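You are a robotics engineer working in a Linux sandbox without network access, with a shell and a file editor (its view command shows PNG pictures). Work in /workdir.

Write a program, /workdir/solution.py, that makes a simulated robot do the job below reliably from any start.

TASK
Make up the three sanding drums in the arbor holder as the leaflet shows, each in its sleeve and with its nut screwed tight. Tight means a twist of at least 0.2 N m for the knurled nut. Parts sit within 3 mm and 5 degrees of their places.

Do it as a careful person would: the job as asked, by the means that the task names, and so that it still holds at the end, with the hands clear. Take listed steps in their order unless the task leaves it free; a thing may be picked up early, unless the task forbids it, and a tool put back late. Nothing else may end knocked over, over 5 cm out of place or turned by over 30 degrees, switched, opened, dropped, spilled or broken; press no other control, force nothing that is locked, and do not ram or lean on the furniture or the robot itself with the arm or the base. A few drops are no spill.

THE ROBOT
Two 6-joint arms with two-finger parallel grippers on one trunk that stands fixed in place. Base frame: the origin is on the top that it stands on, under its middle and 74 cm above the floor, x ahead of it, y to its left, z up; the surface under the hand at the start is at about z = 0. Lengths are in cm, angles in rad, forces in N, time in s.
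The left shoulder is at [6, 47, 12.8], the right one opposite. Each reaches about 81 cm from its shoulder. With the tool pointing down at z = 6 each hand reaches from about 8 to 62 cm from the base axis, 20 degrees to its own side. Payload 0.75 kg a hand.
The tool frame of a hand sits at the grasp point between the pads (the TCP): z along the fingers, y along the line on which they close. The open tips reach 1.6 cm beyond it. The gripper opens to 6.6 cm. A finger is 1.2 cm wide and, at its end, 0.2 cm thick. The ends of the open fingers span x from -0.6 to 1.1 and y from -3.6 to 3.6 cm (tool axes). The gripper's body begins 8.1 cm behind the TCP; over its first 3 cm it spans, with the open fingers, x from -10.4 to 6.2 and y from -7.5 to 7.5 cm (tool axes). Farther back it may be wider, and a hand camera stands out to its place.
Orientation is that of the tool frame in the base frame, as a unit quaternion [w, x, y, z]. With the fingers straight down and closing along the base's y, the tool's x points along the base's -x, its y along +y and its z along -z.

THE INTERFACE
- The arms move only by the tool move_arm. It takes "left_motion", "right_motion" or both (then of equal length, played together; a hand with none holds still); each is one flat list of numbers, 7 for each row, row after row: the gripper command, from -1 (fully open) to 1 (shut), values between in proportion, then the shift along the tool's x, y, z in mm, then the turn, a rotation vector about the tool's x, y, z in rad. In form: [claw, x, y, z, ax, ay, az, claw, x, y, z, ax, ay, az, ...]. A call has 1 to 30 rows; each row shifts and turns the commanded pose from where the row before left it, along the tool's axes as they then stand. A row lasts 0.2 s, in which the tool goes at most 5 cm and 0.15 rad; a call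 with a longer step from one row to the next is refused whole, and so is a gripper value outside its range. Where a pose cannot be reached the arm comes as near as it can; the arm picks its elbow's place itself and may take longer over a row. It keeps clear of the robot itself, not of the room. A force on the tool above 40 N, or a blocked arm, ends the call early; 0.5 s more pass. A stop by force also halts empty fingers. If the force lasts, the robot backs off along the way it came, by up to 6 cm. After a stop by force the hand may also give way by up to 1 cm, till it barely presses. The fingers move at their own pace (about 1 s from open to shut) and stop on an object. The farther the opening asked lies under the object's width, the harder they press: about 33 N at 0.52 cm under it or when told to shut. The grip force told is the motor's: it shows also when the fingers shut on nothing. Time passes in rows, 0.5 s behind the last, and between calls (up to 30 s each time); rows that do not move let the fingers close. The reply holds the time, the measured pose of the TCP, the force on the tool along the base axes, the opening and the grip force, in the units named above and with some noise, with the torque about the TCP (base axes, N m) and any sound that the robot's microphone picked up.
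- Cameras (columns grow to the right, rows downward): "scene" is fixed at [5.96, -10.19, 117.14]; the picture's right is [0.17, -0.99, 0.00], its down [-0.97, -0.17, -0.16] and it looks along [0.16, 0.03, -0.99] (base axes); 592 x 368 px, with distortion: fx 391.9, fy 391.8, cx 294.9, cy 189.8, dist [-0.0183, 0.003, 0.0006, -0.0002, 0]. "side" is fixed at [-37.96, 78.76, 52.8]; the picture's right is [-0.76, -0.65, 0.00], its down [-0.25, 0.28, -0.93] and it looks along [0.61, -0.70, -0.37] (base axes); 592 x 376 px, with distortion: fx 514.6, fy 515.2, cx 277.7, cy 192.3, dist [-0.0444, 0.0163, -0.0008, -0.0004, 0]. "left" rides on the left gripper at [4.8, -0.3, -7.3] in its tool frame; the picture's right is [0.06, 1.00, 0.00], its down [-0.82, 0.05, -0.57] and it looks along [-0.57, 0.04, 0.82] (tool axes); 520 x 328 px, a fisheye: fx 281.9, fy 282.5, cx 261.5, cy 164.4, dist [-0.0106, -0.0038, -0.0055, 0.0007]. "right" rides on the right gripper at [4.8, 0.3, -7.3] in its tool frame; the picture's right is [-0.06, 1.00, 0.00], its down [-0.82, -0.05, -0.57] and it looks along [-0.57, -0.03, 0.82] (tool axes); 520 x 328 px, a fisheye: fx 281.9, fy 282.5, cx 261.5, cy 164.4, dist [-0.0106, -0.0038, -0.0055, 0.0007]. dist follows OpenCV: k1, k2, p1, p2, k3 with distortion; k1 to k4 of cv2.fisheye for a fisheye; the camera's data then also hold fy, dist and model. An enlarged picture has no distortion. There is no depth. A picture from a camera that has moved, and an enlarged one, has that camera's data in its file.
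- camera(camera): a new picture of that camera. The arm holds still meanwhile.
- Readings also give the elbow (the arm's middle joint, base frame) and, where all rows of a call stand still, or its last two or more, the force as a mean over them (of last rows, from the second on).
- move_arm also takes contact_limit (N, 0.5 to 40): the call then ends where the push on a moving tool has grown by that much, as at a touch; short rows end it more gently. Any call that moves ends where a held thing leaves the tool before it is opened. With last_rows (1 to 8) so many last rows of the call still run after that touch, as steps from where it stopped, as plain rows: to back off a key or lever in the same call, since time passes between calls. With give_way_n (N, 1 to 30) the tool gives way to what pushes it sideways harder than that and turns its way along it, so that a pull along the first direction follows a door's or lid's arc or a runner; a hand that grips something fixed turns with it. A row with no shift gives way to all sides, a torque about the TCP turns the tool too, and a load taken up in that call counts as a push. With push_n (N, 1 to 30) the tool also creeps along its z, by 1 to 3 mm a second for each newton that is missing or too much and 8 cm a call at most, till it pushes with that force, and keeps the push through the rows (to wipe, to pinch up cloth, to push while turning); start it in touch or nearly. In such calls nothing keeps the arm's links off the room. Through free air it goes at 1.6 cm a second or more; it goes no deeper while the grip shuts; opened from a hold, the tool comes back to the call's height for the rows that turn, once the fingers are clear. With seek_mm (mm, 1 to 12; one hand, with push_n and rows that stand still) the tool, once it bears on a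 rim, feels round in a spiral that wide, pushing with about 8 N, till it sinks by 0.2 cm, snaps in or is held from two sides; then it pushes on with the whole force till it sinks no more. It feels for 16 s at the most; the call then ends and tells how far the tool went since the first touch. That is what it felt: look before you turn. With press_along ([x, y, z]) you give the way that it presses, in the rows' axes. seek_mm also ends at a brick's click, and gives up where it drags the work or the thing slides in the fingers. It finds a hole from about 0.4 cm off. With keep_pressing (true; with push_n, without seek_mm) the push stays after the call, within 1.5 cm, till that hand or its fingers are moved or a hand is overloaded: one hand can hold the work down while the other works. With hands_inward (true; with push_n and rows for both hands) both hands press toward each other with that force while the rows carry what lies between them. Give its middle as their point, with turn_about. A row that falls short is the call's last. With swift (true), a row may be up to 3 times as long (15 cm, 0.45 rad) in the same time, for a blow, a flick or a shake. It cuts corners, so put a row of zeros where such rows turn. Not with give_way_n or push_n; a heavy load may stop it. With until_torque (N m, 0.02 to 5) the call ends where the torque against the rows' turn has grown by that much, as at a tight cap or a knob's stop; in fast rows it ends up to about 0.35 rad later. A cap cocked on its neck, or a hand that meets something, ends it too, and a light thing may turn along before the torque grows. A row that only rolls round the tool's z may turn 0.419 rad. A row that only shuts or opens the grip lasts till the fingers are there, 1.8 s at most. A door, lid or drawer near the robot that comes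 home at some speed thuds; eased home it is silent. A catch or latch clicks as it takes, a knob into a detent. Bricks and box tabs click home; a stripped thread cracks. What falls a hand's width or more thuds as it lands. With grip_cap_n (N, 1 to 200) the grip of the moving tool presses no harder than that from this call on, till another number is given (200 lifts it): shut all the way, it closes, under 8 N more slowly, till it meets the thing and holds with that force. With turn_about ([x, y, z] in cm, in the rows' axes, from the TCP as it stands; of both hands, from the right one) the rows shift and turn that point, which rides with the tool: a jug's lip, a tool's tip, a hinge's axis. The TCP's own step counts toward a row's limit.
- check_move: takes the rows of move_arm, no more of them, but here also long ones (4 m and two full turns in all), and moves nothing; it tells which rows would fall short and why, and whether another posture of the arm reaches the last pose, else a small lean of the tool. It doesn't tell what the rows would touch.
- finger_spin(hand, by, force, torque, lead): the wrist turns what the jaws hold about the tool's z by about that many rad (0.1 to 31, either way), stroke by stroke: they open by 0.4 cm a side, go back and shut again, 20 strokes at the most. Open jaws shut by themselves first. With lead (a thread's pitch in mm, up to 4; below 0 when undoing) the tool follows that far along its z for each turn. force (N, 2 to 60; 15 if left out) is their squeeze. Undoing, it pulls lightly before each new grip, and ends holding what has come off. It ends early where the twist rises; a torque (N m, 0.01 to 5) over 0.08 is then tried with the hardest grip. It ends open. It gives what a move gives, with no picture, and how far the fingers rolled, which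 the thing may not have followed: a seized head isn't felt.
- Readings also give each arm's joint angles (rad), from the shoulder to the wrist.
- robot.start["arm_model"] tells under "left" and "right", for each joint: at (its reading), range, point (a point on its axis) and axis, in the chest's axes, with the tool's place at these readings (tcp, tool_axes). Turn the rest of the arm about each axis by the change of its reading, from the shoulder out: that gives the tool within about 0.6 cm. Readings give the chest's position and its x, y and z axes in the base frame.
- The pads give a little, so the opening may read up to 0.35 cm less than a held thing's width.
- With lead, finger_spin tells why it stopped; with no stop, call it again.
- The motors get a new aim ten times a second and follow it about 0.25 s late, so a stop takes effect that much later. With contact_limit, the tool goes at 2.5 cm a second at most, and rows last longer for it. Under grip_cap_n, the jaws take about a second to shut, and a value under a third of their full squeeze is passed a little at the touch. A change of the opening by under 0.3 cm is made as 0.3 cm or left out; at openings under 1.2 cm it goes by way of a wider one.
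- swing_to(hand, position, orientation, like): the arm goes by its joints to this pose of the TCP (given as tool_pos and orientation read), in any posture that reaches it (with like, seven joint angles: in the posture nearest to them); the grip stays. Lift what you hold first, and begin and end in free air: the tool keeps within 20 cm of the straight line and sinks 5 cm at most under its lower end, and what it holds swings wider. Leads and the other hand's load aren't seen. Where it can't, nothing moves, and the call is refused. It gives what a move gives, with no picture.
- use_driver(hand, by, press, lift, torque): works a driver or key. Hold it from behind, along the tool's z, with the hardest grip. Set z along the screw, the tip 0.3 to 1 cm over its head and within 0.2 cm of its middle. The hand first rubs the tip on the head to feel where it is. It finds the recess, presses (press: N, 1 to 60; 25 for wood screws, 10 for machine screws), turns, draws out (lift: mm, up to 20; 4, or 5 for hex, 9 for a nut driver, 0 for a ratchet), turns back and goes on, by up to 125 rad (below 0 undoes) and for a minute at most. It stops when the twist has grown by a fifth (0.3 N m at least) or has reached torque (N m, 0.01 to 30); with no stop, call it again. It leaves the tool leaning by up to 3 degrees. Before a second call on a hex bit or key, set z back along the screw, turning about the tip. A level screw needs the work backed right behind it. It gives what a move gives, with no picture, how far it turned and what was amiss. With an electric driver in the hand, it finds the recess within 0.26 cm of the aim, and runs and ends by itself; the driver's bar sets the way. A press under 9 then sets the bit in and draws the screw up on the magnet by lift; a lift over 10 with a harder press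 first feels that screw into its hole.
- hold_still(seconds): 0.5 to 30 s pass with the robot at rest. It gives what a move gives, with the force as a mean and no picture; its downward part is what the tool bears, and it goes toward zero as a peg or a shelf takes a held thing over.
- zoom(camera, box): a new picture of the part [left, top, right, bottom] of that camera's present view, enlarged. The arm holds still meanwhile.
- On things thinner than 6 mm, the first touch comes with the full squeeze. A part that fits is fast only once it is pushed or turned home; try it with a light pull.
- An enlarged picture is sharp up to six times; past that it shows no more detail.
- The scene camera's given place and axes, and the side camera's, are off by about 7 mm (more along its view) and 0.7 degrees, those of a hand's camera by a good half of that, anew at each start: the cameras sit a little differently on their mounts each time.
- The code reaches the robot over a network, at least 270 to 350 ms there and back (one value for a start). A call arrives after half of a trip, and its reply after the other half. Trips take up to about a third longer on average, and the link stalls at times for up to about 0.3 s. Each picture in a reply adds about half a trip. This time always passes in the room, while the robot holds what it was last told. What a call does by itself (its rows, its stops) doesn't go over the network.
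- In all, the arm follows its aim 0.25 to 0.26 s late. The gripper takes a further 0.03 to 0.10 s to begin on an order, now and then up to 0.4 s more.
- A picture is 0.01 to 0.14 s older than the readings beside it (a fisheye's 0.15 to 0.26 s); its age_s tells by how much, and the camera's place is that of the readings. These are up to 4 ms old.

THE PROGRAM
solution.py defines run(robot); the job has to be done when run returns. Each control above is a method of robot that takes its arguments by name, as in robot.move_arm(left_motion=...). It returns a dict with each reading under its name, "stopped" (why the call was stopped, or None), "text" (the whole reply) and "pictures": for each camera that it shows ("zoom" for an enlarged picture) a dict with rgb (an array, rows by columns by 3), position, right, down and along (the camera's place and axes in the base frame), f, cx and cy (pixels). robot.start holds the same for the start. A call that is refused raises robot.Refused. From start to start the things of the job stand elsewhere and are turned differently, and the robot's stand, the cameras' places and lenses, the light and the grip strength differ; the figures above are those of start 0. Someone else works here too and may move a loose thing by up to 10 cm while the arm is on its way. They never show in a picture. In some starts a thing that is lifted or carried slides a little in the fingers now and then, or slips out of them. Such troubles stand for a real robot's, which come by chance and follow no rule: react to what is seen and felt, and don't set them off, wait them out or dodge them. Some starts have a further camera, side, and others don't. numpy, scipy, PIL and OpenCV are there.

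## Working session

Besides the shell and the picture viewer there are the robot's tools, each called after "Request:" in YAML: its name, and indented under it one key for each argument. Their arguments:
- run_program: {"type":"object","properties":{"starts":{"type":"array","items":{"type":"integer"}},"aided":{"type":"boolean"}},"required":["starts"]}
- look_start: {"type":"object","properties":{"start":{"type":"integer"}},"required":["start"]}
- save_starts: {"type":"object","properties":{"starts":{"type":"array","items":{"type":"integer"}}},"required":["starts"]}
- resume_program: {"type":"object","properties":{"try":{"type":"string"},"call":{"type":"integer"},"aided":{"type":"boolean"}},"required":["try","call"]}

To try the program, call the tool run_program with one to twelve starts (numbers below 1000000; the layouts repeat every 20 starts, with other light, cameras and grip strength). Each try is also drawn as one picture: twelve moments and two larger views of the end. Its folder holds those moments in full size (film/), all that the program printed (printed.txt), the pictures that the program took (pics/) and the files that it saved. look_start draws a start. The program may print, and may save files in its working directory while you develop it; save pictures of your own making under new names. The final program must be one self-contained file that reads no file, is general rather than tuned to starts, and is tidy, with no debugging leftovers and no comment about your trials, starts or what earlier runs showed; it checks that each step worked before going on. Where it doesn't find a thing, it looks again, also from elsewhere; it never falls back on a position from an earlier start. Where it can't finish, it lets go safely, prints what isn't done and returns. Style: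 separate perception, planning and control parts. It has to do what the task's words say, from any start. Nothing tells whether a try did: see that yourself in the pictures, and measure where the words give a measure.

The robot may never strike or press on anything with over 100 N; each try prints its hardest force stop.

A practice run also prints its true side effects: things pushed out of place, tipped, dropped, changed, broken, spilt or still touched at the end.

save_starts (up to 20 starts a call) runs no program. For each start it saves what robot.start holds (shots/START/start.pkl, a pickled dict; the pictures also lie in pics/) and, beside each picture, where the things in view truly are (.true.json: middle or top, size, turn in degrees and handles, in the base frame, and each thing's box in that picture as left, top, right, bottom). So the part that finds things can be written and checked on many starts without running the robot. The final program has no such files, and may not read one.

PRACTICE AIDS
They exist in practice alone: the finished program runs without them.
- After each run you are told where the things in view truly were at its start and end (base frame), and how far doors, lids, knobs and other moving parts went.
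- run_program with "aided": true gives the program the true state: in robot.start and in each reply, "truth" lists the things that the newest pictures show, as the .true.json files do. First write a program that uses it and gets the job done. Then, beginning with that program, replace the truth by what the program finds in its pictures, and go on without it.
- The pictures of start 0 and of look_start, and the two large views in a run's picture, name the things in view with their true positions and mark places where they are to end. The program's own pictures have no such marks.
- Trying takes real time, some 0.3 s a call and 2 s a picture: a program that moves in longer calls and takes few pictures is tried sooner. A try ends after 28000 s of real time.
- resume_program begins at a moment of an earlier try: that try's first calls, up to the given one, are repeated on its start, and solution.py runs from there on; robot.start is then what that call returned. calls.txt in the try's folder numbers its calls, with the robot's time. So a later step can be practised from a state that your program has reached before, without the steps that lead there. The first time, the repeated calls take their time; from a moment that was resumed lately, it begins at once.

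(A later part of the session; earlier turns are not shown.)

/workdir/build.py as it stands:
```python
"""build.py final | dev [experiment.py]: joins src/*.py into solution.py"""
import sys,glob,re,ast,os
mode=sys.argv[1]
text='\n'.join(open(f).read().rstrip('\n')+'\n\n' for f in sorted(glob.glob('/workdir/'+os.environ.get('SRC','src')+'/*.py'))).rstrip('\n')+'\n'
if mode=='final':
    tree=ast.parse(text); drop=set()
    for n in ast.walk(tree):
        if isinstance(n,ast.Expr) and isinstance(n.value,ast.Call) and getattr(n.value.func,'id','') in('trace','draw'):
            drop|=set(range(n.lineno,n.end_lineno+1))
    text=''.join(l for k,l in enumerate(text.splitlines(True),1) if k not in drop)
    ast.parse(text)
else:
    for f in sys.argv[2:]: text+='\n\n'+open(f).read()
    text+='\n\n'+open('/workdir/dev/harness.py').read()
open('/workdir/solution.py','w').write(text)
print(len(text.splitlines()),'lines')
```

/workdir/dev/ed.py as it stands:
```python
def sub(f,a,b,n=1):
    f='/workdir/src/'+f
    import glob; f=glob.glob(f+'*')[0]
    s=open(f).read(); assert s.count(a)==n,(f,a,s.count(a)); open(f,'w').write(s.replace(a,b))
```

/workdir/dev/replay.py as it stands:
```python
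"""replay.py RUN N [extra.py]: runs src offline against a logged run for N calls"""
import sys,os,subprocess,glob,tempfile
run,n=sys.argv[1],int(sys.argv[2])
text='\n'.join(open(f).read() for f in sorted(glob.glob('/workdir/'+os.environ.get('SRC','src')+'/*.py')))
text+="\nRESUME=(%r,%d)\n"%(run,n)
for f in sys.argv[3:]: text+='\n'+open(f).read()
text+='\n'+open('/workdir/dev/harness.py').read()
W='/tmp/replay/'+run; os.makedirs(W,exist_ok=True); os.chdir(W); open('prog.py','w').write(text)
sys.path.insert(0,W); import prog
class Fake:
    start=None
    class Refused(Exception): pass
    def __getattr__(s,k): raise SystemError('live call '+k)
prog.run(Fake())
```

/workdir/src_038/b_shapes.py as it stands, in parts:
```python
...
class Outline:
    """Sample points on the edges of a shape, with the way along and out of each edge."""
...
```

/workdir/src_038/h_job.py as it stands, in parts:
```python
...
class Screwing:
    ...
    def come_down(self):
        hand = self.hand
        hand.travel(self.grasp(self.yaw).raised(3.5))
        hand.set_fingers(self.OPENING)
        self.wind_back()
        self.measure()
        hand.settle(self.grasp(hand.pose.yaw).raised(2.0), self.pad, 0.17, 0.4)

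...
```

```bash
cd /workdir && PYTHONPATH=dev python3 - <<'EOF'
from ed import sub
sub('h_', """    def run(self):
        \"\"\"Screws until the twist was ample twice, or enough in two of many tries, for a weak grip slips.\"\"\"
        self.come_down()
        seated, twists = False, []
        for count in range(30):
""", """    def wrenched_enough(self, twists):
        \"\"\"Whether the twist was ample twice; a weak grip slips before that, and gains a little with each go.\"\"\"
        return len(twists) >= 18 or (len(twists) >= 3 and twists[-2] > self.AMPLE - 0.004 * len(twists))

    def run(self):
        self.come_down()
        seated, twists = False, []
        for count in range(40):
""")
sub('h_', """            if len(twists) >= 12 or (len(twists) >= 3 and twists[-2] > self.AMPLE - 0.006 * len(twists)):
""", """            if self.wrenched_enough(twists):
""")
EOF
sed -n 1,215p src/b_shapes.py
```

```text
# ======================================================================================
# Shapes of the things
# ======================================================================================

ANY_EDGE, WOOD_EDGE, HOLE_EDGE = range(3)


@dataclass
class Outline:
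    """Sample points on the edges of a shape, with the way along and out of each edge."""
    points: np.ndarray
    along: np.ndarray
    outward: np.ndarray
    cue: np.ndarray
    group: np.ndarray

    def __getitem__(self, keep):
        return Outline(self.points[keep], self.along[keep], self.outward[keep], self.cue[keep],
                       self.group[keep])


def join(outlines):
    """One outline from several; each keeps a group number of its own."""
    return Outline(*(np.concatenate([getattr(o, name) for o in outlines])
                     for name in ('points', 'along', 'outward', 'cue')),
                   np.concatenate([np.full(len(o.cue), k) for k, o in enumerate(outlines)]))


def line_edge(start, end, outward, spacing, cue=ANY_EDGE, trim=0.0):
    start, end = np.array(start, float), np.array(end, float)
    count = max(2, int(np.linalg.norm(end - start) / spacing))
    share = trim + (1 - 2 * trim) * (np.arange(count) + 0.5) / count
    return Outline(start + share[:, None] * (end - start), np.tile(unit(end - start), (count, 1)),
                   np.tile(np.array(outward, float), (count, 1)), np.full(count, cue),
                   np.zeros(count, int))


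def ring_edge(radius, height, spacing, cue=ANY_EDGE):
    count = max(16, int(2 * math.pi * radius / spacing))
    angle = np.arange(count) * 2 * math.pi / count
    out = np.c_[np.cos(angle), np.sin(angle), np.zeros(count)]
    return Outline(out * radius + UP * height, np.cross(UP, out), out, np.full(count, cue),
                   np.zeros(count, int))


def hexagon(apothem, height, turn=0.0):
    """Corners of a hexagon; unturned, a corner lies on the x axis."""
    angle = turn + np.arange(7) * math.pi / 3
    radius = apothem / math.cos(math.pi / 6)
    return np.c_[radius * np.cos(angle), radius * np.sin(angle), np.full(7, height)]


class Block:
    """A wooden block, perhaps with hexagonal holes in its top."""

    def __init__(self, low, high, holes=(), apothem=0.0):
        self.low, self.high = np.array(low, float), np.array(high, float)
        self.holes, self.apothem = holes, apothem
        self.spacing = 0.25
        self.hides = Hull(np.array(list(itertools.product(*zip(low, high))))).hides

    def outline(self, eye):
        edges = []
        for axis, sides in itertools.product(range(3), itertools.product((0, 1), repeat=2)):
            start, outward, facing = self.low.copy(), np.zeros(3), []
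            for other, side in zip([k for k in range(3) if k != axis], sides):
                start[other] = (self.low, self.high)[side][other]
                outward[other] = 2 * side - 1
                facing.append((eye[other] - start[other]) * outward[other] > 0)
            if facing[0] != facing[1]:
                end = start.copy()
                end[axis] = self.high[axis]
                edges.append(line_edge(start, end, outward, self.spacing, WOOD_EDGE))
        for y in self.holes:
            corners = hexagon(self.apothem, 0.0)
            for a, b in zip(corners[:-1], corners[1:]):
                centre = np.array([0, y, self.high[2]])
                edges.append(line_edge(centre + a, centre + b, a + b, 0.2, HOLE_EDGE, 0.15))
        return join(edges)

    def distance(self, points):
        beyond = np.maximum(self.low - points, points - self.high)
        return np.linalg.norm(np.maximum(beyond, 0), axis=-1) + np.minimum(beyond.max(-1), 0)


class Turned:
    """A solid of revolution about z, with its foot at z = 0.

    profile: (height, radius) from the foot up; bore: the radius of a hole through it;
    rings: the (height, radius) of edges that show; under: of those that show from below alone;
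    walls: (from, to, radius) of outlines that show; roughness: how wavy its edges are.
    """

    def __init__(self, profile, bore=-1.0, rings=(), under=(), walls=(), spacing=0.1, roughness=0.0):
        self.heights, self.radii = np.array(profile, float).T
        self.bore, self.rings, self.under, self.walls = bore, rings, under, walls
        self.spacing, self.roughness = spacing, roughness
        self.height, self.radius = self.heights[-1], self.radii.max()
        self.middle = UP * self.height / 2
        self.surface = np.array([rot_z(k * math.pi / 4) @ (r, 0, z) for k in range(8) for z, r in profile])

    def resting(self, tilt):
        """The pose in which it rests on z = 0 at a tilt, with its middle over the origin."""
        pose = Pose(R=rot_y(tilt)) @ Pose(-self.middle)
        return pose.raised(-pose.outer(self.surface)[:, 2].min())

    def lying(self):
        return min((self.resting(math.pi / 2 + slope) for slope in span(0.15, 0.005)),
                   key=lambda pose: pose.outer(self.middle)[2])

    def outline(self, eye):
        rings = [*self.rings, *(ring for ring in self.under if eye[2] < ring[0])]
        outline = join([ring_edge(radius, height, self.spacing) for height, radius in rings] + self.straight_edges(eye))
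        return outline[~self.hides(eye, outline.points)]

    def straight_edges(self, eye):
        edges, bearing, away = [], math.atan2(eye[1], eye[0]), math.hypot(eye[0], eye[1])
        for (low, high, radius), side in itertools.product(self.walls, (-1, 1)):
            if away > radius * 1.05:
                out = rot_z(bearing + side * math.acos(radius / away))[:, 0]
                edges.append(line_edge(out * radius + UP * low, out * radius + UP * high, out,
                                       self.spacing))
        return edges

    def hides(self, eye, points, margin=-0.02):
        """Which of the points lie behind the solid, seen from the eye."""
        way = unit(eye - points)
        middle = np.maximum(np.sum((self.middle - points) * way, axis=1), 0)
        extent = math.hypot(self.height / 2, self.radius) + max(0.3, margin)
        near = np.linalg.norm(points + middle[:, None] * way - self.middle, axis=1) < extent + margin
        if near.any():
            first, last = np.maximum(middle[near, None] - extent, 0.05), middle[near, None] + extent
            travel = first + np.linspace(0, 1, 90) ** 1.5 * (last - first)
            probes = points[near, None] + travel[..., None] * way[near, None]
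            z, r = probes[..., 2], np.hypot(probes[..., 0], probes[..., 1])
            near[near.copy()] = np.any((z > -margin) & (z < self.height + margin) & (r > self.bore - margin)
                                       & (r < np.interp(z, self.heights, self.radii) + margin), axis=1)
        return near

    def distance(self, points):
        radial = np.hypot(points[..., 0], points[..., 1]) - self.radius
        axial = np.maximum(-points[..., 2], points[..., 2] - self.height)
        return (np.hypot(np.maximum(radial, 0), np.maximum(axial, 0))
                + np.minimum(np.maximum(radial, axial), 0))


@dataclass
class Ball:
    centre: tuple
    radius: float

    def distance(self, points):
        return np.linalg.norm(points - self.centre, axis=-1) - self.radius


class Squashed:
    """A soft turned part, pressed oval along its y to this share of its width."""

    def __init__(self, shape, share):
        self.shape, self.height, self.roughness = shape, shape.height, shape.roughness
        self.scale = np.array([1.0, share, 1.0])

    def outline(self, eye):
        outline = self.shape.outline(eye / self.scale)
        outline.points *= self.scale
        outline.along *= self.scale
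        return outline


class Shank:
    """The hexagonal foot of an arbor, which alone shows how the arbor is turned."""

    @staticmethod
    def outline(eye):
        corners, edges = hexagon(SHANK_APOTHEM, SHANK_BEVEL), []
        normals = unit((corners[:-1] + corners[1:]) * (1, 1, 0))
        facing = normals @ eye > SHANK_APOTHEM
        for k, corner in enumerate(corners[:-1]):
            if facing[k] or facing[k - 1]:
                edges.append(line_edge(corner, corner + UP * (SHANK - SHANK_BEVEL), corner * (1, 1, 0), 0.06))
            if facing[k]:
                edges.append(line_edge(corner, corners[k + 1], normals[k], 0.025, trim=0.1))
        outline = join(edges)
        return outline[~ARBOR.hides(eye, outline.points, 0.03)]


class Hull:
    """The convex hull of some points."""

    def __init__(self, points):
        faces = ConvexHull(points).equations
        self.normals, self.offsets = faces[:, :3], faces[:, 3]

    def hides(self, eye, points, margin):
        start = points @ self.normals.T + self.offsets - margin
        change = (eye - points) @ self.normals.T
        crossing = -start / np.where(np.abs(change) < 1e-9, 1e-9, change)
        entry = np.where(change < 0, crossing, 0).max(axis=1)
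        return np.maximum(entry, 0) < np.where(change >= 0, crossing, 1).min(axis=1)


KINDS = ('arbor', 'drum', 'sleeve', 'nut')
SIZES = ('small', 'medium', 'large')
HOLDER_TOP = 3.16
HOLES = dict(zip(SIZES, (9.5, 0.0, -9.5)))
HOLDER = Block((-5.1, -14, 0.06), (3.9, 14, HOLDER_TOP), tuple(HOLES.values()), 0.522)
LUGS = Block((-1.8, -16.2, 0), (0.6, 16.2, 0.4))
RACK = Block((-1.8, -8, 0), (1.8, 8, 2.8))
RACK_SLOTS = [Pose((0, y, 0.4)) for y in (5.5, 0.0, -5.5)]
LEAFLET = Block((0, -21, 0), (8, 21, 29.8))
LEAFLET_LEAN = 0.47

SHANK, SHANK_APOTHEM, SHANK_BEVEL = 2.4, 0.5, 0.2
COLLAR_TOP, ARBOR_HEIGHT, SHAFT_RADIUS = 2.7, 9.2, 0.4
DRUM_HEIGHT, FLANGE, SLEEVE_HEIGHT, NUT_HEIGHT = 5.3, 0.2, 5.0, 1.4
```

```bash
cd /workdir && grep -n "group" src/*.py; grep -n -E "trace\(|draw\(" src/*.py | wc -l; python3 build.py final; python3 dev/lint.py | head -30; grep -n "#" solution.py | grep -v "# ====" 
```

```text
src/b_shapes.py:15:    group: np.ndarray
src/b_shapes.py:19:                       self.group[keep])
src/b_shapes.py:23:    """One outline from several; each keeps a group number of its own."""
40
2370 lines
unused local name in genexpr
unused local gap in finger_points
unused local side in finger_points
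unused local spacing in block_points
unused local without in solids
unused local points in clearance
unused local place in levels
unused local size in stack
unused local kind in lacking
unused local part in free_slots
unused local image in sample
unused local at in misses
unused local here in jacobian
unused local seen in spread_of
unused local seen in lever
unused local corner in find_patch
unused local weight in ring_kernels
unused local angle in ring_kernels
unused local picture in berthed_sightings
unused local shape in turning_grips
unused local gap in room
unused local grip in approaches
unused local rise in approaches
unused local without in approaches
unused local detours in way
unused local start in rows_to
unused local end in rows_to
unused local slack in glide
unused local doubt in sight_holder
unused local doubt in calibrate
19:# Geometry
135:# Shapes of the things
377:# How far a part goes in or on, from where it meets what takes it; a nut, till it rests on its thread.
380:SEAT_PLAY, TABLE_PLAY = 0.25, 0.7     # how far over its place a part may seem to be when it is down
383:ARM_BASE = Ball(UP * 5.5, 12.2)     # the robot keeps its hand out of this, round the arm's foot
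385:# The gripper in its tool frame.  A finger, by sections: z, x from, x to, inner face, outer face.
528:# Perception: pictures and the fitting of shapes to them
865:# Perception: where an arm and its camera truly are
1008:# Perception: what stands on the table
1214:# Planning: grasps and ways
1220:    height: float       # of the grasp point over the part's foot
1221:    pad: tuple          # the grasp point in the tool frame
1222:    pitch: float        # of the tool while the part is upright
1224:    roll: float = 0.0   # about the axis of a lying part, away from what is beside it
1225:    play: float = 0.9   # the room between the part and each open finger
1574:# Control: one arm
1821:# Control: looking for things
1923:# Control: taking and fitting a part
2148:    SNUG, SEATED, ENOUGH, AMPLE = 0.11, 0.14, 0.21, 0.3    # twists, N m
2149:    WRENCHINGS = ((0.6, 0.0, 0.2), (1.0, 0.15, 0.12))       # sideways push (cm), its bearing, step of the turn
2269:# Control: the job
```

```bash
cd /workdir && grep -n -i "\.group\|group" dev/harness.py; PYTHONPATH=dev python3 - <<'EOF'
from ed import sub
sub('b_', """    cue: np.ndarray
    group: np.ndarray

    def __getitem__(self, keep):
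        return Outline(self.points[keep], self.along[keep], self.outward[keep], self.cue[keep],
                       self.group[keep])


def join(outlines):
    \"\"\"One outline from several; each keeps a group number of its own.\"\"\"
    return Outline(*(np.concatenate([getattr(o, name) for o in outlines])
                     for name in ('points', 'along', 'outward', 'cue')),
                   np.concatenate([np.full(len(o.cue), k) for k, o in enumerate(outlines)]))
""", """    cue: np.ndarray

    def __getitem__(self, keep):
        return Outline(self.points[keep], self.along[keep], self.outward[keep], self.cue[keep])


def join(outlines):
    return Outline(*(np.concatenate([getattr(outline, name) for outline in outlines])
                     for name in ('points', 'along', 'outward', 'cue')))
""")
sub('b_', """np.full(count, cue),
                   np.zeros(count, int))


def ring_edge""", """np.full(count, cue))


def ring_edge""")
sub('b_', """out, np.full(count, cue),
                   np.zeros(count, int))""", """out, np.full(count, cue))""")
sub('b_', """        return join(edges)

    def distance(self, points):
        beyond""", """        return join(edges)

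    def distance(self, points):
        beyond""")
sub('h_', """0.14, 0.21, 0.3    # twists""", """0.14, 0.21, 0.3     # twists""")
EOF
grep -n "Outline(" src/*.py; timeout 500 python3 dev/replay.py 038_start70 120 2>&1 | tail -5 | cut -c1-200; python3 build.py final
```

```text
src/b_shapes.py:17:        return Outline(self.points[keep], self.along[keep], self.outward[keep], self.cue[keep])
src/b_shapes.py:21:    return Outline(*(np.concatenate([getattr(outline, name) for outline in outlines])
src/b_shapes.py:29:    return Outline(start + share[:, None] * (end - start), np.tile(unit(end - start), (count, 1)),
src/b_shapes.py:37:    return Outline(out * radius + UP * height, np.cross(UP, out), out, np.full(count, cue))
SystemError('live call '+k)
                          ^^^^^^^^^^^^^^^^^^^^^^^^^^^^^^^^^
SystemError: live call move_arm

2364 lines
```

Request:
run_program:
  starts: [73,74,75,76,77,78,79,80,81,82,83,84]

```text
start 73: the program ran to its end; ended at 2114 s after 1401 calls; force stops 0; side effects: none; picture: runs/039_start73/film.png
truly, at the start (base frame, cm): arbor middle [25.5, 12.0, 5.0], turned -90.0 degrees; small rubber drum middle [20.9, 24.0, 2.7], turned -102.0 degrees; small sanding sleeve middle [49.7, -18.2, 2.5], turned 103.0 degrees; arbor middle [25.5, 6.5, 5.0], turned -73.0 degrees; medium rubber drum middle [48.6, 10.9, 2.7], turned -107.0 degrees; medium sanding sleeve middle [51.6, -27.1, 2.5], turned 139.0 degrees; arbor middle [25.5, 1.0, 5.0], turned -56.0 degrees; large rubber drum middle [24.2, -10.6, 2.7], turned -31.0 degrees; large sanding sleeve middle [40.3, -27.2, 2.5], turned -101.0 degrees; knurled nut middle [48.8, -6.8, 0.7], turned -92.0 degrees; knurled nut middle [25.5, -32.5, 0.7], turned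 76.0 degrees; knurled nut middle [19.1, -36.8, 0.7], turned -146.0 degrees; leaflet middle [65.1, 0.0, 13.3], turned -87.0 degrees
truly, at the end (base frame, cm): arbor middle [37.6, 3.5, 5.4], turned -152.0 degrees; small rubber drum middle [37.6, 3.5, 6.1], turned -171.0 degrees; small sanding sleeve middle [37.6, 3.5, 6.2], turned 74.0 degrees; arbor middle [37.6, -6.0, 5.4], turned -94.0 degrees; medium rubber drum middle [37.6, -6.0, 6.1], turned -140.0 degrees; medium sanding sleeve middle [37.7, -5.9, 6.2], turned 155.0 degrees; arbor middle [37.6, -15.5, 5.4], turned -92.0 degrees; large rubber drum middle [37.6, -15.5, 6.1], turned -55.0 degrees; large sanding sleeve middle [37.6, -15.5, 6.2], turned -92.0 degrees; knurled nut middle [37.6, 3.5, 9.5], turned -83.0 degrees; knurled nut middle [37.6, -15.5, 9.5], turned 73.0 degrees; knurled nut middle [37.6, -6.0, 9.5], turned -150.0 degrees; locker door middle [32.0, -96.2, 3.7], turned -93.0 degrees; locker door middle [13.0, -96.2, 3.7], turned -88.0 degrees
The three sanding drums are made up.

start 74: the program ran to its end; ended at 3109 s after 2096 calls; force stops 0; side effects: none; picture: runs/039_start74/film.png
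truly, at the start (base frame, cm): arbor middle [15.5, 17.0, 5.0], turned -90.0 degrees; small rubber drum middle [3.2, 20.3, 2.7], turned 36.0 degrees; small sanding sleeve middle [5.8, -19.3, 2.5], turned 48.0 degrees; arbor middle [15.5, 11.5, 5.0], turned -73.0 degrees; medium rubber drum middle [23.9, 19.3, 2.7], turned -113.0 degrees; medium sanding sleeve middle [38.9, 1.3, 2.5], turned 54.0 degrees; arbor middle [15.5, 6.0, 5.0], turned -56.0 degrees; large rubber drum middle [34.5, 20.3, 2.7], turned -152.0 degrees; large sanding sleeve middle [36.8, -27.8, 2.5], turned 165.0 degrees; knurled nut middle [25.9, 27.3, 0.7], turned 105.0 degrees; knurled nut middle [38.9, -9.8, 0.7], turned -117.0 degrees; knurled nut middle [37.1, 9.6, 0.7], turned -34.0 degrees; leaflet middle [54.5, 2.7, 13.3], turned -86.0 degrees
truly, at the end (base frame, cm): arbor middle [27.6, -1.0, 5.4], turned -91.0 degrees; small rubber drum middle [27.6, 8.5, 6.1], turned 54.0 degrees; small sanding sleeve middle [27.6, 8.5, 6.2], turned -25.0 degrees; arbor middle [27.6, 8.5, 5.4], turned -37.0 degrees; medium rubber drum middle [27.6, -1.0, 6.1], turned -127.0 degrees; medium sanding sleeve middle [27.6, -1.0, 6.2], turned 31.0 degrees; arbor middle [27.6, -10.5, 5.4], turned -94.0 degrees; large rubber drum middle [27.5, -10.5, 6.1], turned 175.0 degrees; large sanding sleeve middle [27.6, -10.5, 6.2], turned -178.0 degrees; knurled nut middle [27.6, 8.5, 9.5], turned 68.0 degrees; knurled nut middle [27.6, -1.0, 9.5], turned -108.0 degrees; knurled nut middle [27.6, -10.5, 9.5], turned -116.0 degrees; locker door middle [22.0, -91.2, 3.7], turned -93.0 degrees
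The three sanding drums are made up.

start 75: the program ran to its end; ended at 2468 s after 1634 calls; force stops 0; side effects: none; picture: runs/039_start75/film.png
truly, at the start (base frame, cm): arbor middle [15.5, 12.0, 5.0], turned -90.0 degrees; small rubber drum middle [35.7, 5.3, 2.7], turned -135.0 degrees; small sanding sleeve middle [17.7, -29.7, 2.5], turned 32.0 degrees; arbor middle [15.5, 6.5, 5.0], turned -73.0 degrees; medium rubber drum middle [8.8, 13.7, 2.7], turned 68.0 degrees; medium sanding sleeve middle [6.4, -18.9, 2.5], turned 76.0 degrees; arbor middle [15.5, 1.0, 5.0], turned -56.0 degrees; large rubber drum middle [9.6, 29.9, 2.7], turned 96.0 degrees; large sanding sleeve middle [35.0, -33.9, 2.5], turned -112.0 degrees; knurled nut middle [39.3, -20.0, 0.7], turned -76.0 degrees; knurled nut middle [7.1, -5.3, 0.7], turned 34.0 degrees; knurled nut middle [39.5, -7.5, 0.7], turned -51.0 degrees; leaflet middle [53.2, -3.6, 13.3], turned -88.0 degrees
truly, at the end (base frame, cm): arbor middle [27.6, 3.5, 5.4], turned -90.0 degrees; small rubber drum middle [27.6, 3.5, 6.1], turned -110.0 degrees; small sanding sleeve middle [27.6, 3.5, 6.2], turned 30.0 degrees; arbor middle [27.6, -6.0, 5.4], turned -90.0 degrees; medium rubber drum middle [27.6, -6.0, 6.1], turned 80.0 degrees; medium sanding sleeve middle [27.6, -6.0, 6.2], turned 39.0 degrees; arbor middle [27.6, -15.5, 5.4], turned -92.0 degrees; large rubber drum middle [27.6, -15.5, 6.1], turned -23.0 degrees; large sanding sleeve middle [27.6, -15.5, 6.2], turned -95.0 degrees; knurled nut middle [27.6, -15.5, 9.5], turned -162.0 degrees; knurled nut middle [27.6, -6.0, 9.5], turned 89.0 degrees; knurled nut middle [27.6, 3.5, 9.5], turned -136.0 degrees;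 locker door middle [22.0, -96.2, 3.7], turned -93.0 degrees
The three sanding drums are made up.

start 76: the program ran to its end; ended at 2508 s after 1697 calls; force stops 0; side effects: none; picture: runs/039_start76/film.png
truly, at the start (base frame, cm): arbor middle [20.5, 17.0, 5.0], turned -90.0 degrees; small rubber drum middle [31.0, 35.6, 2.7], turned 80.0 degrees; small sanding sleeve middle [23.0, -39.1, 2.5], turned -33.0 degrees; arbor middle [20.5, 11.5, 5.0], turned -73.0 degrees; medium rubber drum middle [38.3, 25.0, 2.7], turned 23.0 degrees; medium sanding sleeve middle [21.2, -30.5, 2.5], turned -110.0 degrees; arbor middle [20.5, 6.0, 5.0], turned -56.0 degrees; large rubber drum middle [16.0, 27.4, 2.7], turned 128.0 degrees; large sanding sleeve middle [10.2, -29.8, 2.5], turned 110.0 degrees; knurled nut middle [37.6, -20.1, 0.7], turned -82.0 degrees; knurled nut middle [33.7, -33.6, 0.7], turned -167.0 degrees; knurled nut middle [2.9, -18.9, 0.7], turned -101.0 degrees; leaflet middle [59.9, -1.7, 13.3], turned -95.0 degrees
truly, at the end (base frame, cm): arbor middle [32.6, 8.5, 5.4], turned 155.0 degrees; small rubber drum middle [32.6, 8.5, 6.1], turned -76.0 degrees; small sanding sleeve middle [32.6, 8.6, 6.2], turned 78.0 degrees; arbor middle [32.6, -1.0, 5.4], turned -37.0 degrees; medium rubber drum middle [32.6, -1.0, 6.1], turned -15.0 degrees; medium sanding sleeve middle [32.6, -1.1, 6.2], turned -108.0 degrees; arbor middle [32.6, -10.5, 5.4], turned -151.0 degrees; large rubber drum middle [32.6, -10.5, 6.1], turned 179.0 degrees; large sanding sleeve middle [32.6, -10.5, 6.2], turned -117.0 degrees; knurled nut middle [32.6, -10.5, 9.5], turned 178.0 degrees; knurled nut middle [32.6, -1.0, 9.5], turned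 -154.0 degrees; knurled nut middle [32.6, 8.5, 9.5], turned 142.0 degrees; locker door middle [27.0, -91.2, 3.7], turned -93.0 degrees; locker door middle [8.0, -91.2, 3.7], turned -88.0 degrees
The three sanding drums are made up.

start 77: the program ran to its end; ended at 2110 s after 1330 calls; force stops 0; side effects: none; picture: runs/039_start77/film.png
truly, at the start (base frame, cm): arbor middle [25.5, 12.0, 5.0], turned -90.0 degrees; small rubber drum middle [42.2, 20.2, 2.7], turned 102.0 degrees; small sanding sleeve middle [25.4, -26.6, 2.5], turned 1.0 degrees; arbor middle [25.5, 6.5, 5.0], turned -73.0 degrees; medium rubber drum middle [19.6, 22.7, 2.7], turned 103.0 degrees; medium sanding sleeve middle [32.1, -47.0, 2.5], turned 43.0 degrees; arbor middle [25.5, 1.0, 5.0], turned -56.0 degrees; large rubber drum middle [27.5, -15.0, 2.7], turned -94.0 degrees; large sanding sleeve middle [48.4, -8.9, 2.5], turned 109.0 degrees; knurled nut middle [15.6, -3.5, 0.7], turned 84.0 degrees; knurled nut middle [21.1, -5.6, 0.7], turned -91.0 degrees; knurled nut middle [36.0, -36.5, 0.7], turned -23.0 degrees; leaflet middle [64.6, -2.3, 13.3], turned -91.0 degrees
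truly, at the end (base frame, cm): arbor middle [37.6, 3.5, 5.4], turned -93.0 degrees; small rubber drum middle [37.6, 3.5, 6.1], turned 80.0 degrees; small sanding sleeve middle [37.6, 3.4, 6.2], turned -2.0 degrees; arbor middle [37.6, -6.0, 5.4], turned -97.0 degrees; medium rubber drum middle [37.6, -6.1, 6.2], turned 91.0 degrees; medium sanding sleeve middle [37.6, -6.1, 6.2], turned 84.0 degrees; arbor middle [37.6, -15.5, 5.4], turned -94.0 degrees; large rubber drum middle [37.6, -15.5, 6.2], turned 175.0 degrees; large sanding sleeve middle [37.6, -15.4, 6.2], turned 111.0 degrees; knurled nut middle [37.6, 3.5, 9.5], turned 99.0 degrees; knurled nut middle [37.6, -15.5, 9.5], turned -121.0 degrees; knurled nut middle [37.6, -6.0, 9.5], turned 5.0 degrees; locker door middle [32.0, -96.2, 3.7], turned -93.0 degrees; locker door middle [13.0, -96.2, 3.7], turned -88.0 degrees
The three sanding drums are made up.

start 78: the program ran to its end; ended at 2320 s after 1553 calls; force stops 0; side effects: none; picture: runs/039_start78/film.png
truly, at the start (base frame, cm): arbor middle [25.5, 22.0, 5.0], turned -90.0 degrees; small rubber drum middle [23.5, 41.4, 2.7], turned -178.0 degrees; small sanding sleeve middle [49.5, -28.6, 2.5], turned 66.0 degrees; arbor middle [25.5, 16.5, 5.0], turned -73.0 degrees; medium rubber drum middle [48.6, 10.4, 2.7], turned 79.0 degrees; medium sanding sleeve middle [41.5, -22.0, 2.5], turned -101.0 degrees; arbor middle [25.5, 11.0, 5.0], turned -56.0 degrees; large rubber drum middle [17.7, 35.0, 2.7], turned -2.0 degrees; large sanding sleeve middle [21.6, -13.6, 2.5], turned 31.0 degrees; knurled nut middle [26.7, -36.3, 0.7], turned -58.0 degrees; knurled nut middle [51.3, -3.5, 0.7], turned 118.0 degrees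; knurled nut middle [19.5, -20.9, 0.7], turned -160.0 degrees; leaflet middle [65.1, 4.7, 13.3], turned -91.0 degrees
truly, at the end (base frame, cm): arbor middle [37.6, -5.5, 5.4], turned -98.0 degrees; small rubber drum middle [37.6, 13.5, 6.2], turned 95.0 degrees; small sanding sleeve middle [37.6, 13.5, 6.2], turned 7.0 degrees; arbor middle [37.6, 13.5, 5.4], turned -91.0 degrees; medium rubber drum middle [37.6, 4.0, 6.2], turned 60.0 degrees; medium sanding sleeve middle [37.6, 4.0, 6.2], turned -88.0 degrees; arbor middle [37.6, 4.0, 5.4], turned -35.0 degrees; large rubber drum middle [37.6, -5.5, 6.1], turned -173.0 degrees; large sanding sleeve middle [37.5, -5.5, 6.2], turned 7.0 degrees; knurled nut middle [37.6, 4.0, 9.5], turned 12.0 degrees; knurled nut middle [37.6, 13.5, 9.5], turned 175.0 degrees; knurled nut middle [37.6, -5.5, 9.5], turned 177.0 degrees; locker door middle [32.0, -86.2, 3.7], turned -93.0 degrees; locker door middle [13.0, -86.2, 3.7], turned -88.0 degrees
The three sanding drums are made up.

start 79: the program ran to its end; ended at 2940 s after 1915 calls; force stops 0; side effects: none; picture: runs/039_start79/film.png
truly, at the start (base frame, cm): arbor middle [25.5, 22.0, 5.0], turned -90.0 degrees; small rubber drum middle [22.2, 36.3, 2.7], turned 158.0 degrees; small sanding sleeve middle [32.3, -16.9, 2.5], turned -45.0 degrees; arbor middle [25.5, 16.5, 5.0], turned -73.0 degrees; medium rubber drum middle [43.0, 24.7, 2.7], turned -8.0 degrees; medium sanding sleeve middle [15.5, -20.9, 2.5], turned 113.0 degrees; arbor middle [25.5, 11.0, 5.0], turned -56.0 degrees; large rubber drum middle [38.8, 47.5, 2.7], turned 139.0 degrees; large sanding sleeve middle [44.3, -3.0, 2.5], turned 180.0 degrees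; knurled nut middle [30.8, -35.1, 0.7], turned -82.0 degrees; knurled nut middle [25.4, -4.4, 0.7], turned -80.0 degrees; knurled nut middle [40.6, -24.0, 0.7], turned -127.0 degrees; leaflet middle [60.7, 4.4, 13.3], turned -96.0 degrees
truly, at the end (base frame, cm): arbor middle [37.6, -5.5, 5.4], turned -93.0 degrees; small rubber drum middle [37.6, 13.6, 6.1], turned 14.0 degrees; small sanding sleeve middle [37.5, 13.5, 6.2], turned -46.0 degrees; arbor middle [37.6, 13.5, 5.4], turned -90.0 degrees; medium rubber drum middle [37.6, 4.0, 6.1], turned -41.0 degrees; medium sanding sleeve middle [37.6, 4.0, 6.2], turned 94.0 degrees; arbor middle [37.6, 4.0, 5.4], turned -95.0 degrees; large rubber drum middle [37.6, -5.5, 6.1], turned 71.0 degrees; large sanding sleeve middle [37.5, -5.4, 6.2], turned -135.0 degrees; knurled nut middle [37.6, -5.5, 9.5], turned -65.0 degrees; knurled nut middle [37.6, 13.5, 9.5], turned -80.0 degrees; knurled nut middle [37.6, 4.0, 9.5], turned -79.0 degrees; locker door middle [32.0, -86.2, 3.7], turned -93.0 degrees; locker door middle [13.0, -86.2, 3.7], turned -88.0 degrees
The three sanding drums are made up.

start 80: the program ran to its end; ended at 1845 s after 1206 calls; force stops 0; side effects: none; picture: runs/039_start80/film.png
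truly, at the start (base frame, cm): arbor middle [10.5, 12.0, 5.0], turned -90.0 degrees; small rubber drum middle [25.3, 27.2, 2.7], turned 121.0 degrees; small sanding sleeve middle [31.2, -18.9, 2.5], turned 125.0 degrees; arbor middle [10.5, 6.5, 5.0], turned -73.0 degrees; medium rubber drum middle [31.8, 15.5, 2.7], turned -100.0 degrees; medium sanding sleeve middle [25.6, -42.7, 2.5], turned -9.0 degrees; arbor middle [10.5, 1.0, 5.0], turned -56.0 degrees; large rubber drum middle [32.5, 2.4, 2.7], turned 78.0 degrees; large sanding sleeve middle [0.7, -31.4, 2.5], turned 122.0 degrees; knurled nut middle [3.7, 14.9, 0.7], turned -139.0 degrees; knurled nut middle [36.1, -12.2, 0.7], turned 58.0 degrees; knurled nut middle [19.0, -26.4, 0.7], turned 21.0 degrees; leaflet middle [50.5, -1.2, 13.3], turned -92.0 degrees
truly, at the end (base frame, cm): arbor middle [22.6, -15.5, 5.4], turned -97.0 degrees; small rubber drum middle [22.6, 3.5, 6.2], turned 108.0 degrees; small sanding sleeve middle [22.6, 3.5, 6.2], turned 81.0 degrees; arbor middle [22.6, 3.5, 5.4], turned -37.0 degrees; medium rubber drum middle [22.6, -6.1, 6.1], turned -124.0 degrees; medium sanding sleeve middle [22.6, -6.1, 6.2], turned 42.0 degrees; arbor middle [22.6, -6.0, 5.4], turned 29.0 degrees; large rubber drum middle [22.6, -15.5, 6.1], turned 54.0 degrees; large sanding sleeve middle [22.6, -15.5, 6.2], turned -85.0 degrees; knurled nut middle [22.6, 3.5, 9.5], turned -152.0 degrees; knurled nut middle [22.6, -6.0, 9.5], turned -24.0 degrees; knurled nut middle [22.6, -15.5, 9.5], turned 29.0 degrees; locker door middle [17.0, -96.2, 3.7], turned -93.0 degrees
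The three sanding drums are made up.

start 81: the program ran to its end; ended at 1683 s after 1094 calls; force stops 0; side effects: none; picture: runs/039_start81/film.png
truly, at the start (base frame, cm): arbor middle [25.5, 17.0, 5.0], turned -90.0 degrees; small rubber drum middle [54.9, 28.6, 2.7], turned -80.0 degrees; small sanding sleeve middle [11.8, -21.3, 2.5], turned 37.0 degrees; arbor middle [25.5, 11.5, 5.0], turned -73.0 degrees; medium rubber drum middle [40.4, 26.4, 2.7], turned 144.0 degrees; medium sanding sleeve middle [51.0, -4.6, 2.5], turned -12.0 degrees; arbor middle [25.5, 6.0, 5.0], turned -56.0 degrees; large rubber drum middle [11.5, 10.8, 2.7], turned 90.0 degrees; large sanding sleeve middle [24.3, -7.1, 2.5], turned -40.0 degrees; knurled nut middle [34.1, 25.0, 0.7], turned 107.0 degrees; knurled nut middle [32.0, -18.9, 0.7], turned -166.0 degrees; knurled nut middle [25.9, -24.4, 0.7], turned 162.0 degrees; leaflet middle [65.9, -0.8, 13.3], turned -91.0 degrees
truly, at the end (base frame, cm): arbor middle [37.6, 8.5, 5.4], turned -96.0 degrees; small rubber drum middle [37.6, 8.5, 6.2], turned -117.0 degrees; small sanding sleeve middle [37.7, 8.5, 6.2], turned 12.0 degrees; arbor middle [37.6, -1.0, 5.4], turned -34.0 degrees; medium rubber drum middle [37.6, -1.0, 6.1], turned -80.0 degrees; medium sanding sleeve middle [37.5, -1.1, 6.2], turned 170.0 degrees; arbor middle [37.6, -10.5, 5.4], turned -95.0 degrees; large rubber drum middle [37.6, -10.5, 6.2], turned 52.0 degrees; large sanding sleeve middle [37.6, -10.5, 6.2], turned -61.0 degrees; knurled nut middle [37.6, 8.5, 9.5], turned 89.0 degrees; knurled nut middle [37.6, -10.5, 9.5], turned 145.0 degrees; knurled nut middle [37.6, -1.0, 9.5], turned 153.0 degrees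; locker door middle [32.0, -91.2, 3.7], turned -93.0 degrees; locker door middle [13.0, -91.2, 3.7], turned -88.0 degrees
The three sanding drums are made up.

start 82: the program ran to its end; ended at 2223 s after 1356 calls; force stops 0; side effects: none; picture: runs/039_start82/film.png
truly, at the start (base frame, cm): arbor middle [15.5, 12.0, 5.0], turned -90.0 degrees; small rubber drum middle [33.3, 13.5, 2.7], turned -2.0 degrees; small sanding sleeve middle [24.6, -29.0, 2.5], turned -120.0 degrees; arbor middle [15.5, 6.5, 5.0], turned -73.0 degrees; medium rubber drum middle [9.7, -7.7, 2.7], turned 91.0 degrees; medium sanding sleeve middle [2.4, -24.4, 2.5], turned -137.0 degrees; arbor middle [15.5, 1.0, 5.0], turned -56.0 degrees; large rubber drum middle [29.0, 20.5, 2.7], turned -39.0 degrees; large sanding sleeve middle [37.7, -17.5, 2.5], turned -156.0 degrees; knurled nut middle [40.8, -3.8, 0.7], turned -115.0 degrees; knurled nut middle [33.0, -24.8, 0.7], turned -144.0 degrees; knurled nut middle [19.4, -7.6, 0.7], turned 42.0 degrees; leaflet middle [54.5, -10.5, 13.3], turned -90.0 degrees
truly, at the end (base frame, cm): arbor middle [27.6, 3.5, 5.4], turned -155.0 degrees; small rubber drum middle [27.6, 3.5, 6.1], turned -77.0 degrees; small sanding sleeve middle [27.6, 3.5, 6.2], turned -168.0 degrees; arbor middle [27.6, -6.0, 5.4], turned -155.0 degrees; medium rubber drum middle [27.6, -6.0, 6.1], turned 62.0 degrees; medium sanding sleeve middle [27.5, -6.0, 6.2], turned 174.0 degrees; arbor middle [27.6, -15.5, 5.4], turned -93.0 degrees; large rubber drum middle [27.6, -15.5, 6.1], turned -5.0 degrees; large sanding sleeve middle [27.6, -15.5, 6.2], turned -178.0 degrees; knurled nut middle [27.6, -15.5, 9.5], turned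 120.0 degrees; knurled nut middle [27.6, 3.5, 9.5], turned -130.0 degrees; knurled nut middle [27.6, -6.0, 9.5], turned -63.0 degrees; locker door middle [22.0, -96.2, 3.7], turned -93.0 degrees
The three sanding drums are made up.

start 83: the program ran to its end; ended at 2048 s after 1349 calls; force stops 0; side effects: none; picture: runs/039_start83/film.png
truly, at the start (base frame, cm): arbor middle [10.5, 12.0, 5.0], turned -90.0 degrees; small rubber drum middle [34.8, 13.9, 2.7], turned -171.0 degrees; small sanding sleeve middle [30.7, -11.4, 2.5], turned -8.0 degrees; arbor middle [10.5, 6.5, 5.0], turned -73.0 degrees; medium rubber drum middle [32.8, -0.3, 2.7], turned 108.0 degrees; medium sanding sleeve middle [7.8, -20.2, 2.5], turned -4.0 degrees; arbor middle [10.5, 1.0, 5.0], turned -56.0 degrees; large rubber drum middle [22.1, 22.8, 2.7], turned -167.0 degrees; large sanding sleeve middle [22.2, -28.5, 2.5], turned -10.0 degrees; knurled nut middle [26.0, 15.5, 0.7], turned -146.0 degrees; knurled nut middle [9.1, -8.7, 0.7], turned 55.0 degrees; knurled nut middle [33.5, -22.9, 0.7], turned 95.0 degrees; leaflet middle [49.7, -5.7, 13.3], turned -95.0 degrees
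truly, at the end (base frame, cm): arbor middle [22.6, -15.5, 5.4], turned -95.0 degrees; small rubber drum middle [22.6, 3.5, 6.1], turned 158.0 degrees; small sanding sleeve middle [22.6, 3.5, 6.2], turned -118.0 degrees; arbor middle [22.6, 3.5, 5.4], turned -32.0 degrees; medium rubber drum middle [22.6, -5.9, 6.1], turned 88.0 degrees; medium sanding sleeve middle [22.6, -5.9, 6.2], turned -33.0 degrees; arbor middle [22.6, -6.0, 5.4], turned 25.0 degrees; large rubber drum middle [22.6, -15.5, 6.2], turned 108.0 degrees; large sanding sleeve middle [22.6, -15.5, 6.2], turned -4.0 degrees; knurled nut middle [22.6, -6.0, 9.5], turned -173.0 degrees; knurled nut middle [22.6, 3.5, 9.5], turned 57.0 degrees; knurled nut middle [22.6, -15.5, 9.5], turned 70.0 degrees; locker door middle [17.0, -96.2, 3.7], turned -93.0 degrees
The three sanding drums are made up.

start 84: the program ran to its end; ended at 1862 s after 1210 calls; force stops 1, the hardest at 40 N; side effects: none; picture: runs/039_start84/film.png
truly, at the start (base frame, cm): arbor middle [25.5, 22.0, 5.0], turned -90.0 degrees; small rubber drum middle [23.8, 36.7, 2.7], turned -50.0 degrees; small sanding sleeve middle [48.9, -4.1, 2.5], turned -2.0 degrees; arbor middle [25.5, 16.5, 5.0], turned -73.0 degrees; medium rubber drum middle [46.7, 4.2, 2.7], turned -170.0 degrees; medium sanding sleeve middle [44.2, -25.9, 2.5], turned -111.0 degrees; arbor middle [25.5, 11.0, 5.0], turned -56.0 degrees; large rubber drum middle [38.7, 33.3, 2.7], turned 20.0 degrees; large sanding sleeve middle [35.6, -27.7, 2.5], turned 173.0 degrees; knurled nut middle [29.2, -27.7, 0.7], turned -163.0 degrees; knurled nut middle [23.1, 3.3, 0.7], turned 97.0 degrees; knurled nut middle [18.7, -13.0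, 0.7], turned -55.0 degrees; leaflet middle [64.1, 3.0, 13.3], turned -92.0 degrees
truly, at the end (base frame, cm): arbor middle [37.6, 13.5, 5.4], turned -94.0 degrees; small rubber drum middle [37.6, 13.5, 6.1], turned -74.0 degrees; small sanding sleeve middle [37.6, 13.5, 6.2], turned 10.0 degrees; arbor middle [37.6, 4.0, 5.4], turned -95.0 degrees; medium rubber drum middle [37.6, 4.0, 6.1], turned -58.0 degrees; medium sanding sleeve middle [37.6, 4.0, 6.2], turned -83.0 degrees; arbor middle [37.6, -5.5, 5.4], turned -94.0 degrees; large rubber drum middle [37.6, -5.5, 6.2], turned -24.0 degrees; large sanding sleeve middle [37.6, -5.5, 6.2], turned -176.0 degrees; knurled nut middle [37.6, 13.5, 9.5], turned -103.0 degrees; knurled nut middle [37.6, 4.0, 9.5], turned 104.0 degrees; knurled nut middle [37.6, -5.5, 9.5], turned -85.0 degrees; locker door middle [32.0, -86.2, 3.7], turned -93.0 degrees; locker door middle [13.0, -86.2, 3.7], turned -88.0 degrees
The three sanding drums are made up.
```

```bash
cd /workdir && cp solution.py dev/solution_039.py && cp -r src src_039 && ls runs/039_start84 | head; head -c 600 runs/039_start84/calls.txt; echo; for s in 73 74 75 76 77 78 79 80 81 82 83 84; do echo "-- $s: $(grep -c . runs/039_start$s/calls.txt)"; grep -i -E "stop|thud|left the" runs/039_start$s/calls.txt | cut -c1-220 | head -5; done
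```

```text
calls.txt
film
film.png
pics
printed.txt
solution.py
1 3.9 s move_arm
2 5.0 s swing_to
3 9.9 s move_arm
4 11.0 s swing_to
5 11.3 s camera
6 13.1 s zoom
7 14.9 s zoom
8 15.5 s camera
9 16.0 s zoom
10 16.6 s zoom
11 17.2 s zoom
12 17.7 s zoom
13 18.2 s zoom
14 18.8 s zoom
15 19.3 s zoom
16 19.9 s zoom
17 20.5 s zoom
18 21.1 s zoom
19 21.6 s zoom
20 22.2 s zoom
21 34.1 s move_arm
22 34.4 s camera
23 38.6 s move_arm
24 39.0 s camera
25 45.6 s move_arm
26 45.9 s camera
27 49.2 s move_arm
28 49.6 s camera
29 54.8 s move_arm
30 55.1 s camera
31 58.7 s move_arm
32 59.1 s camera
33 65.1 s move_arm
34 65.5 s camera
35 70.1 s move_arm
36 70.5 s camera
37 7
-- 73: 1401
-- 74: 2096
-- 75: 1634
-- 76: 1697
-- 77: 1330
-- 78: 1553
-- 79: 1915
-- 80: 1206
-- 81: 1094
-- 82: 1356
-- 83: 1349
-- 84: 1210
```

View /workdir/runs/039_start84/film.png

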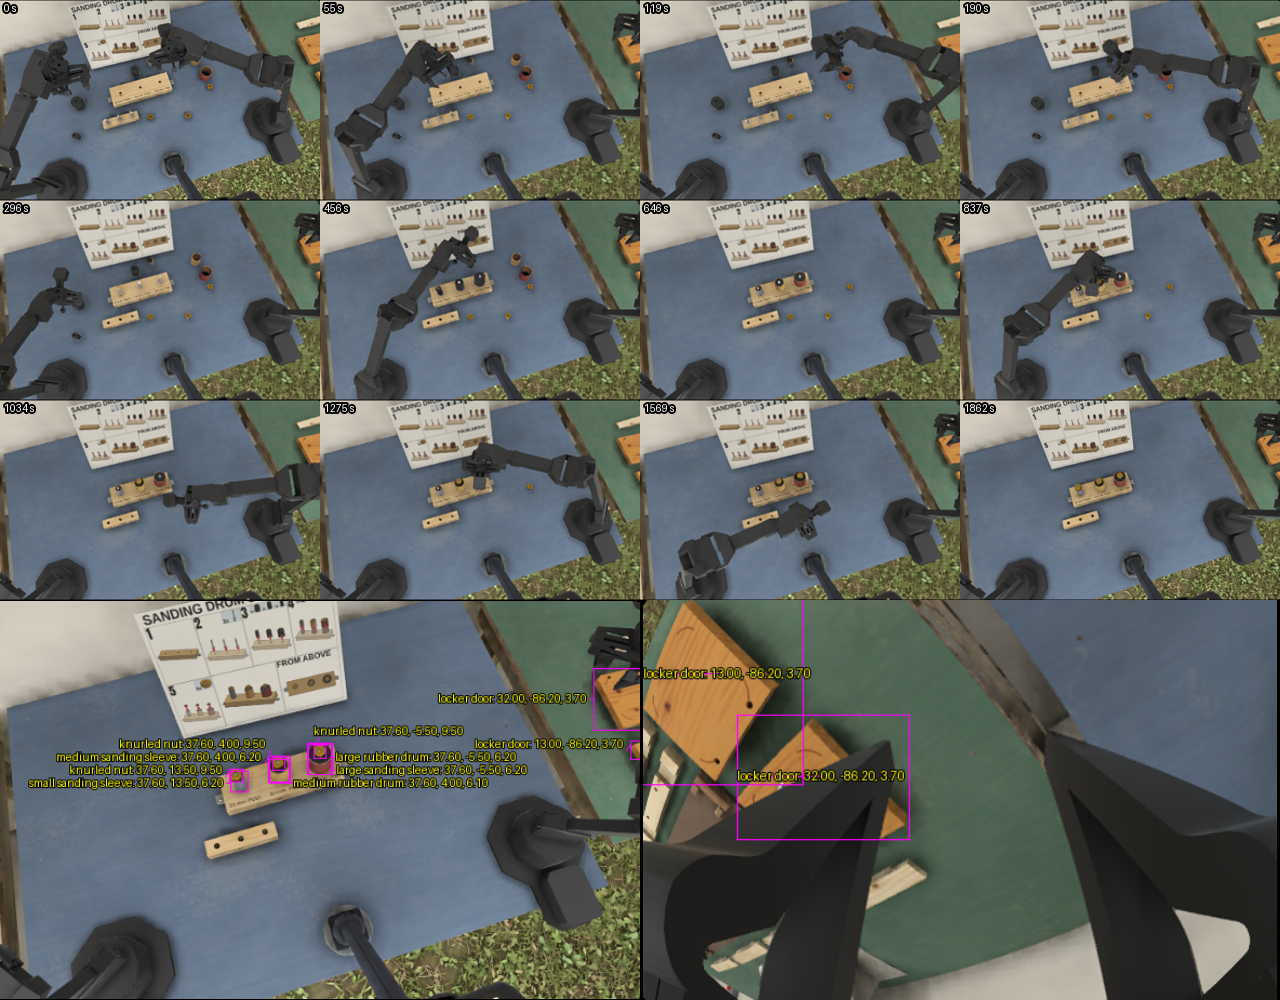

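```bash
cd /workdir && grep -H "STOPPED" runs/03[0-8]_*/out.txt | grep -v "held thing left" | cut -c1-230 | head -20; cat dev/calls.py
```

```text
runs/030_start51/out.txt:[231 404s] STOPPED move_arm stopped in row 1 (left hand): the force on the tool passed its limit at 40 N (the readings are from after the stop); the commanded pose is now the measured one
runs/031_start1/out.txt:[684 1172s] STOPPED move_arm stopped in row 3 (left hand): the arm was blocked (forearm on the robot's body); the commanded pose is now the measured one
runs/031_start1/out.txt:[688 1180s] STOPPED move_arm stopped in row 3 (left hand): the arm was blocked (forearm on the robot's body); the commanded pose is now the measured one
runs/031_start4/out.txt:[219 393s] STOPPED move_arm stopped in row 1 (left hand): the force on the tool passed its limit at 45 N (the readings are from after the stop); the commanded pose is now the measured one
runs/031_start4/out.txt:[236 426s] STOPPED move_arm stopped in row 1 (left hand): the force on the tool passed its limit at 45 N (the readings are from after the stop); the commanded pose is now the measured one
runs/031_start4/out.txt:[250 456s] STOPPED move_arm stopped in row 2 (left hand): the force on the tool passed its limit at 42 N (the readings are from after the stop); the commanded pose is now the measured one
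runs/031_start7/out.txt:[1784 3148s] STOPPED move_arm stopped in row 1 (right hand): the force on the tool passed its limit at 41 N (the readings are from after the stop); the commanded pose is now the measured one
runs/031_start7/out.txt:[1940 3383s] STOPPED move_arm stopped in row 1 (right hand): the force on the tool passed its limit at 45 N (the readings are from after the stop); the commanded pose is now the measured one
runs/031_start7/out.txt:[1953 3414s] STOPPED move_arm stopped in row 1 (right hand): the force on the tool passed its limit at 46 N (the readings are from after the stop); the commanded pose is now the measured one
runs/031_start7/out.txt:[2001 3491s] STOPPED move_arm stopped in row 1 (right hand): the force on the tool passed its limit at 41 N (the readings are from after the stop); the commanded pose is now the measured one
runs/031_start7/out.txt:[2072 3608s] STOPPED move_arm stopped in row 1 (right hand): the force on the tool passed its limit at 43 N (the readings are from after the stop); the commanded pose is now the measured one
runs/031_start7/out.txt:[2085 3638s] STOPPED move_arm stopped in row 1 (right hand): the force on the tool passed its limit at 41 N (the readings are from after the stop); the commanded pose is now the measured one
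runs/033_start4/out.txt:[408 639s] STOPPED move_arm stopped in row 1 (left hand): the force on the tool passed its limit at 40 N (the readings are from after the stop); the commanded pose is now the measured one
"""calls.py run side first last: the readings of some calls"""
import sys,pickle,glob,numpy as np
np.set_printoptions(precision=3,suppress=True,linewidth=220)
d=sorted(glob.glob('/workdir/runs/'+sys.argv[1]))[-1]; side=sys.argv[2]; start,log=pickle.load(open(d+'/log.pkl','rb'))
for c in range(int(sys.argv[3]),int(sys.argv[4])+1):
    n,_,kw,r=log[c-1]
    if side+'_tool_pos' not in r: print(c,n); continue
    m=np.reshape(kw.get(side+'_motion',[0]*7),(-1,7))
    f=lambda v:'['+' '.join('%g'%round(x,3) for x in v)+']'
    print(c,n[:4],'%.1f'%r['clock'],len(m),f(np.round(m[:,1:].sum(0),2)),'p',f(r[side+'_tool_pos']),'q',f(np.delete(r[side+'_joint angles'],2)),'F',f(r[side+'_contact_force']),'T',f(r[side+'_wrist_torque']),r[side+'_finger_gap'],r[side+'_grip_force'],(r['stopped'] or '')[:40])
```

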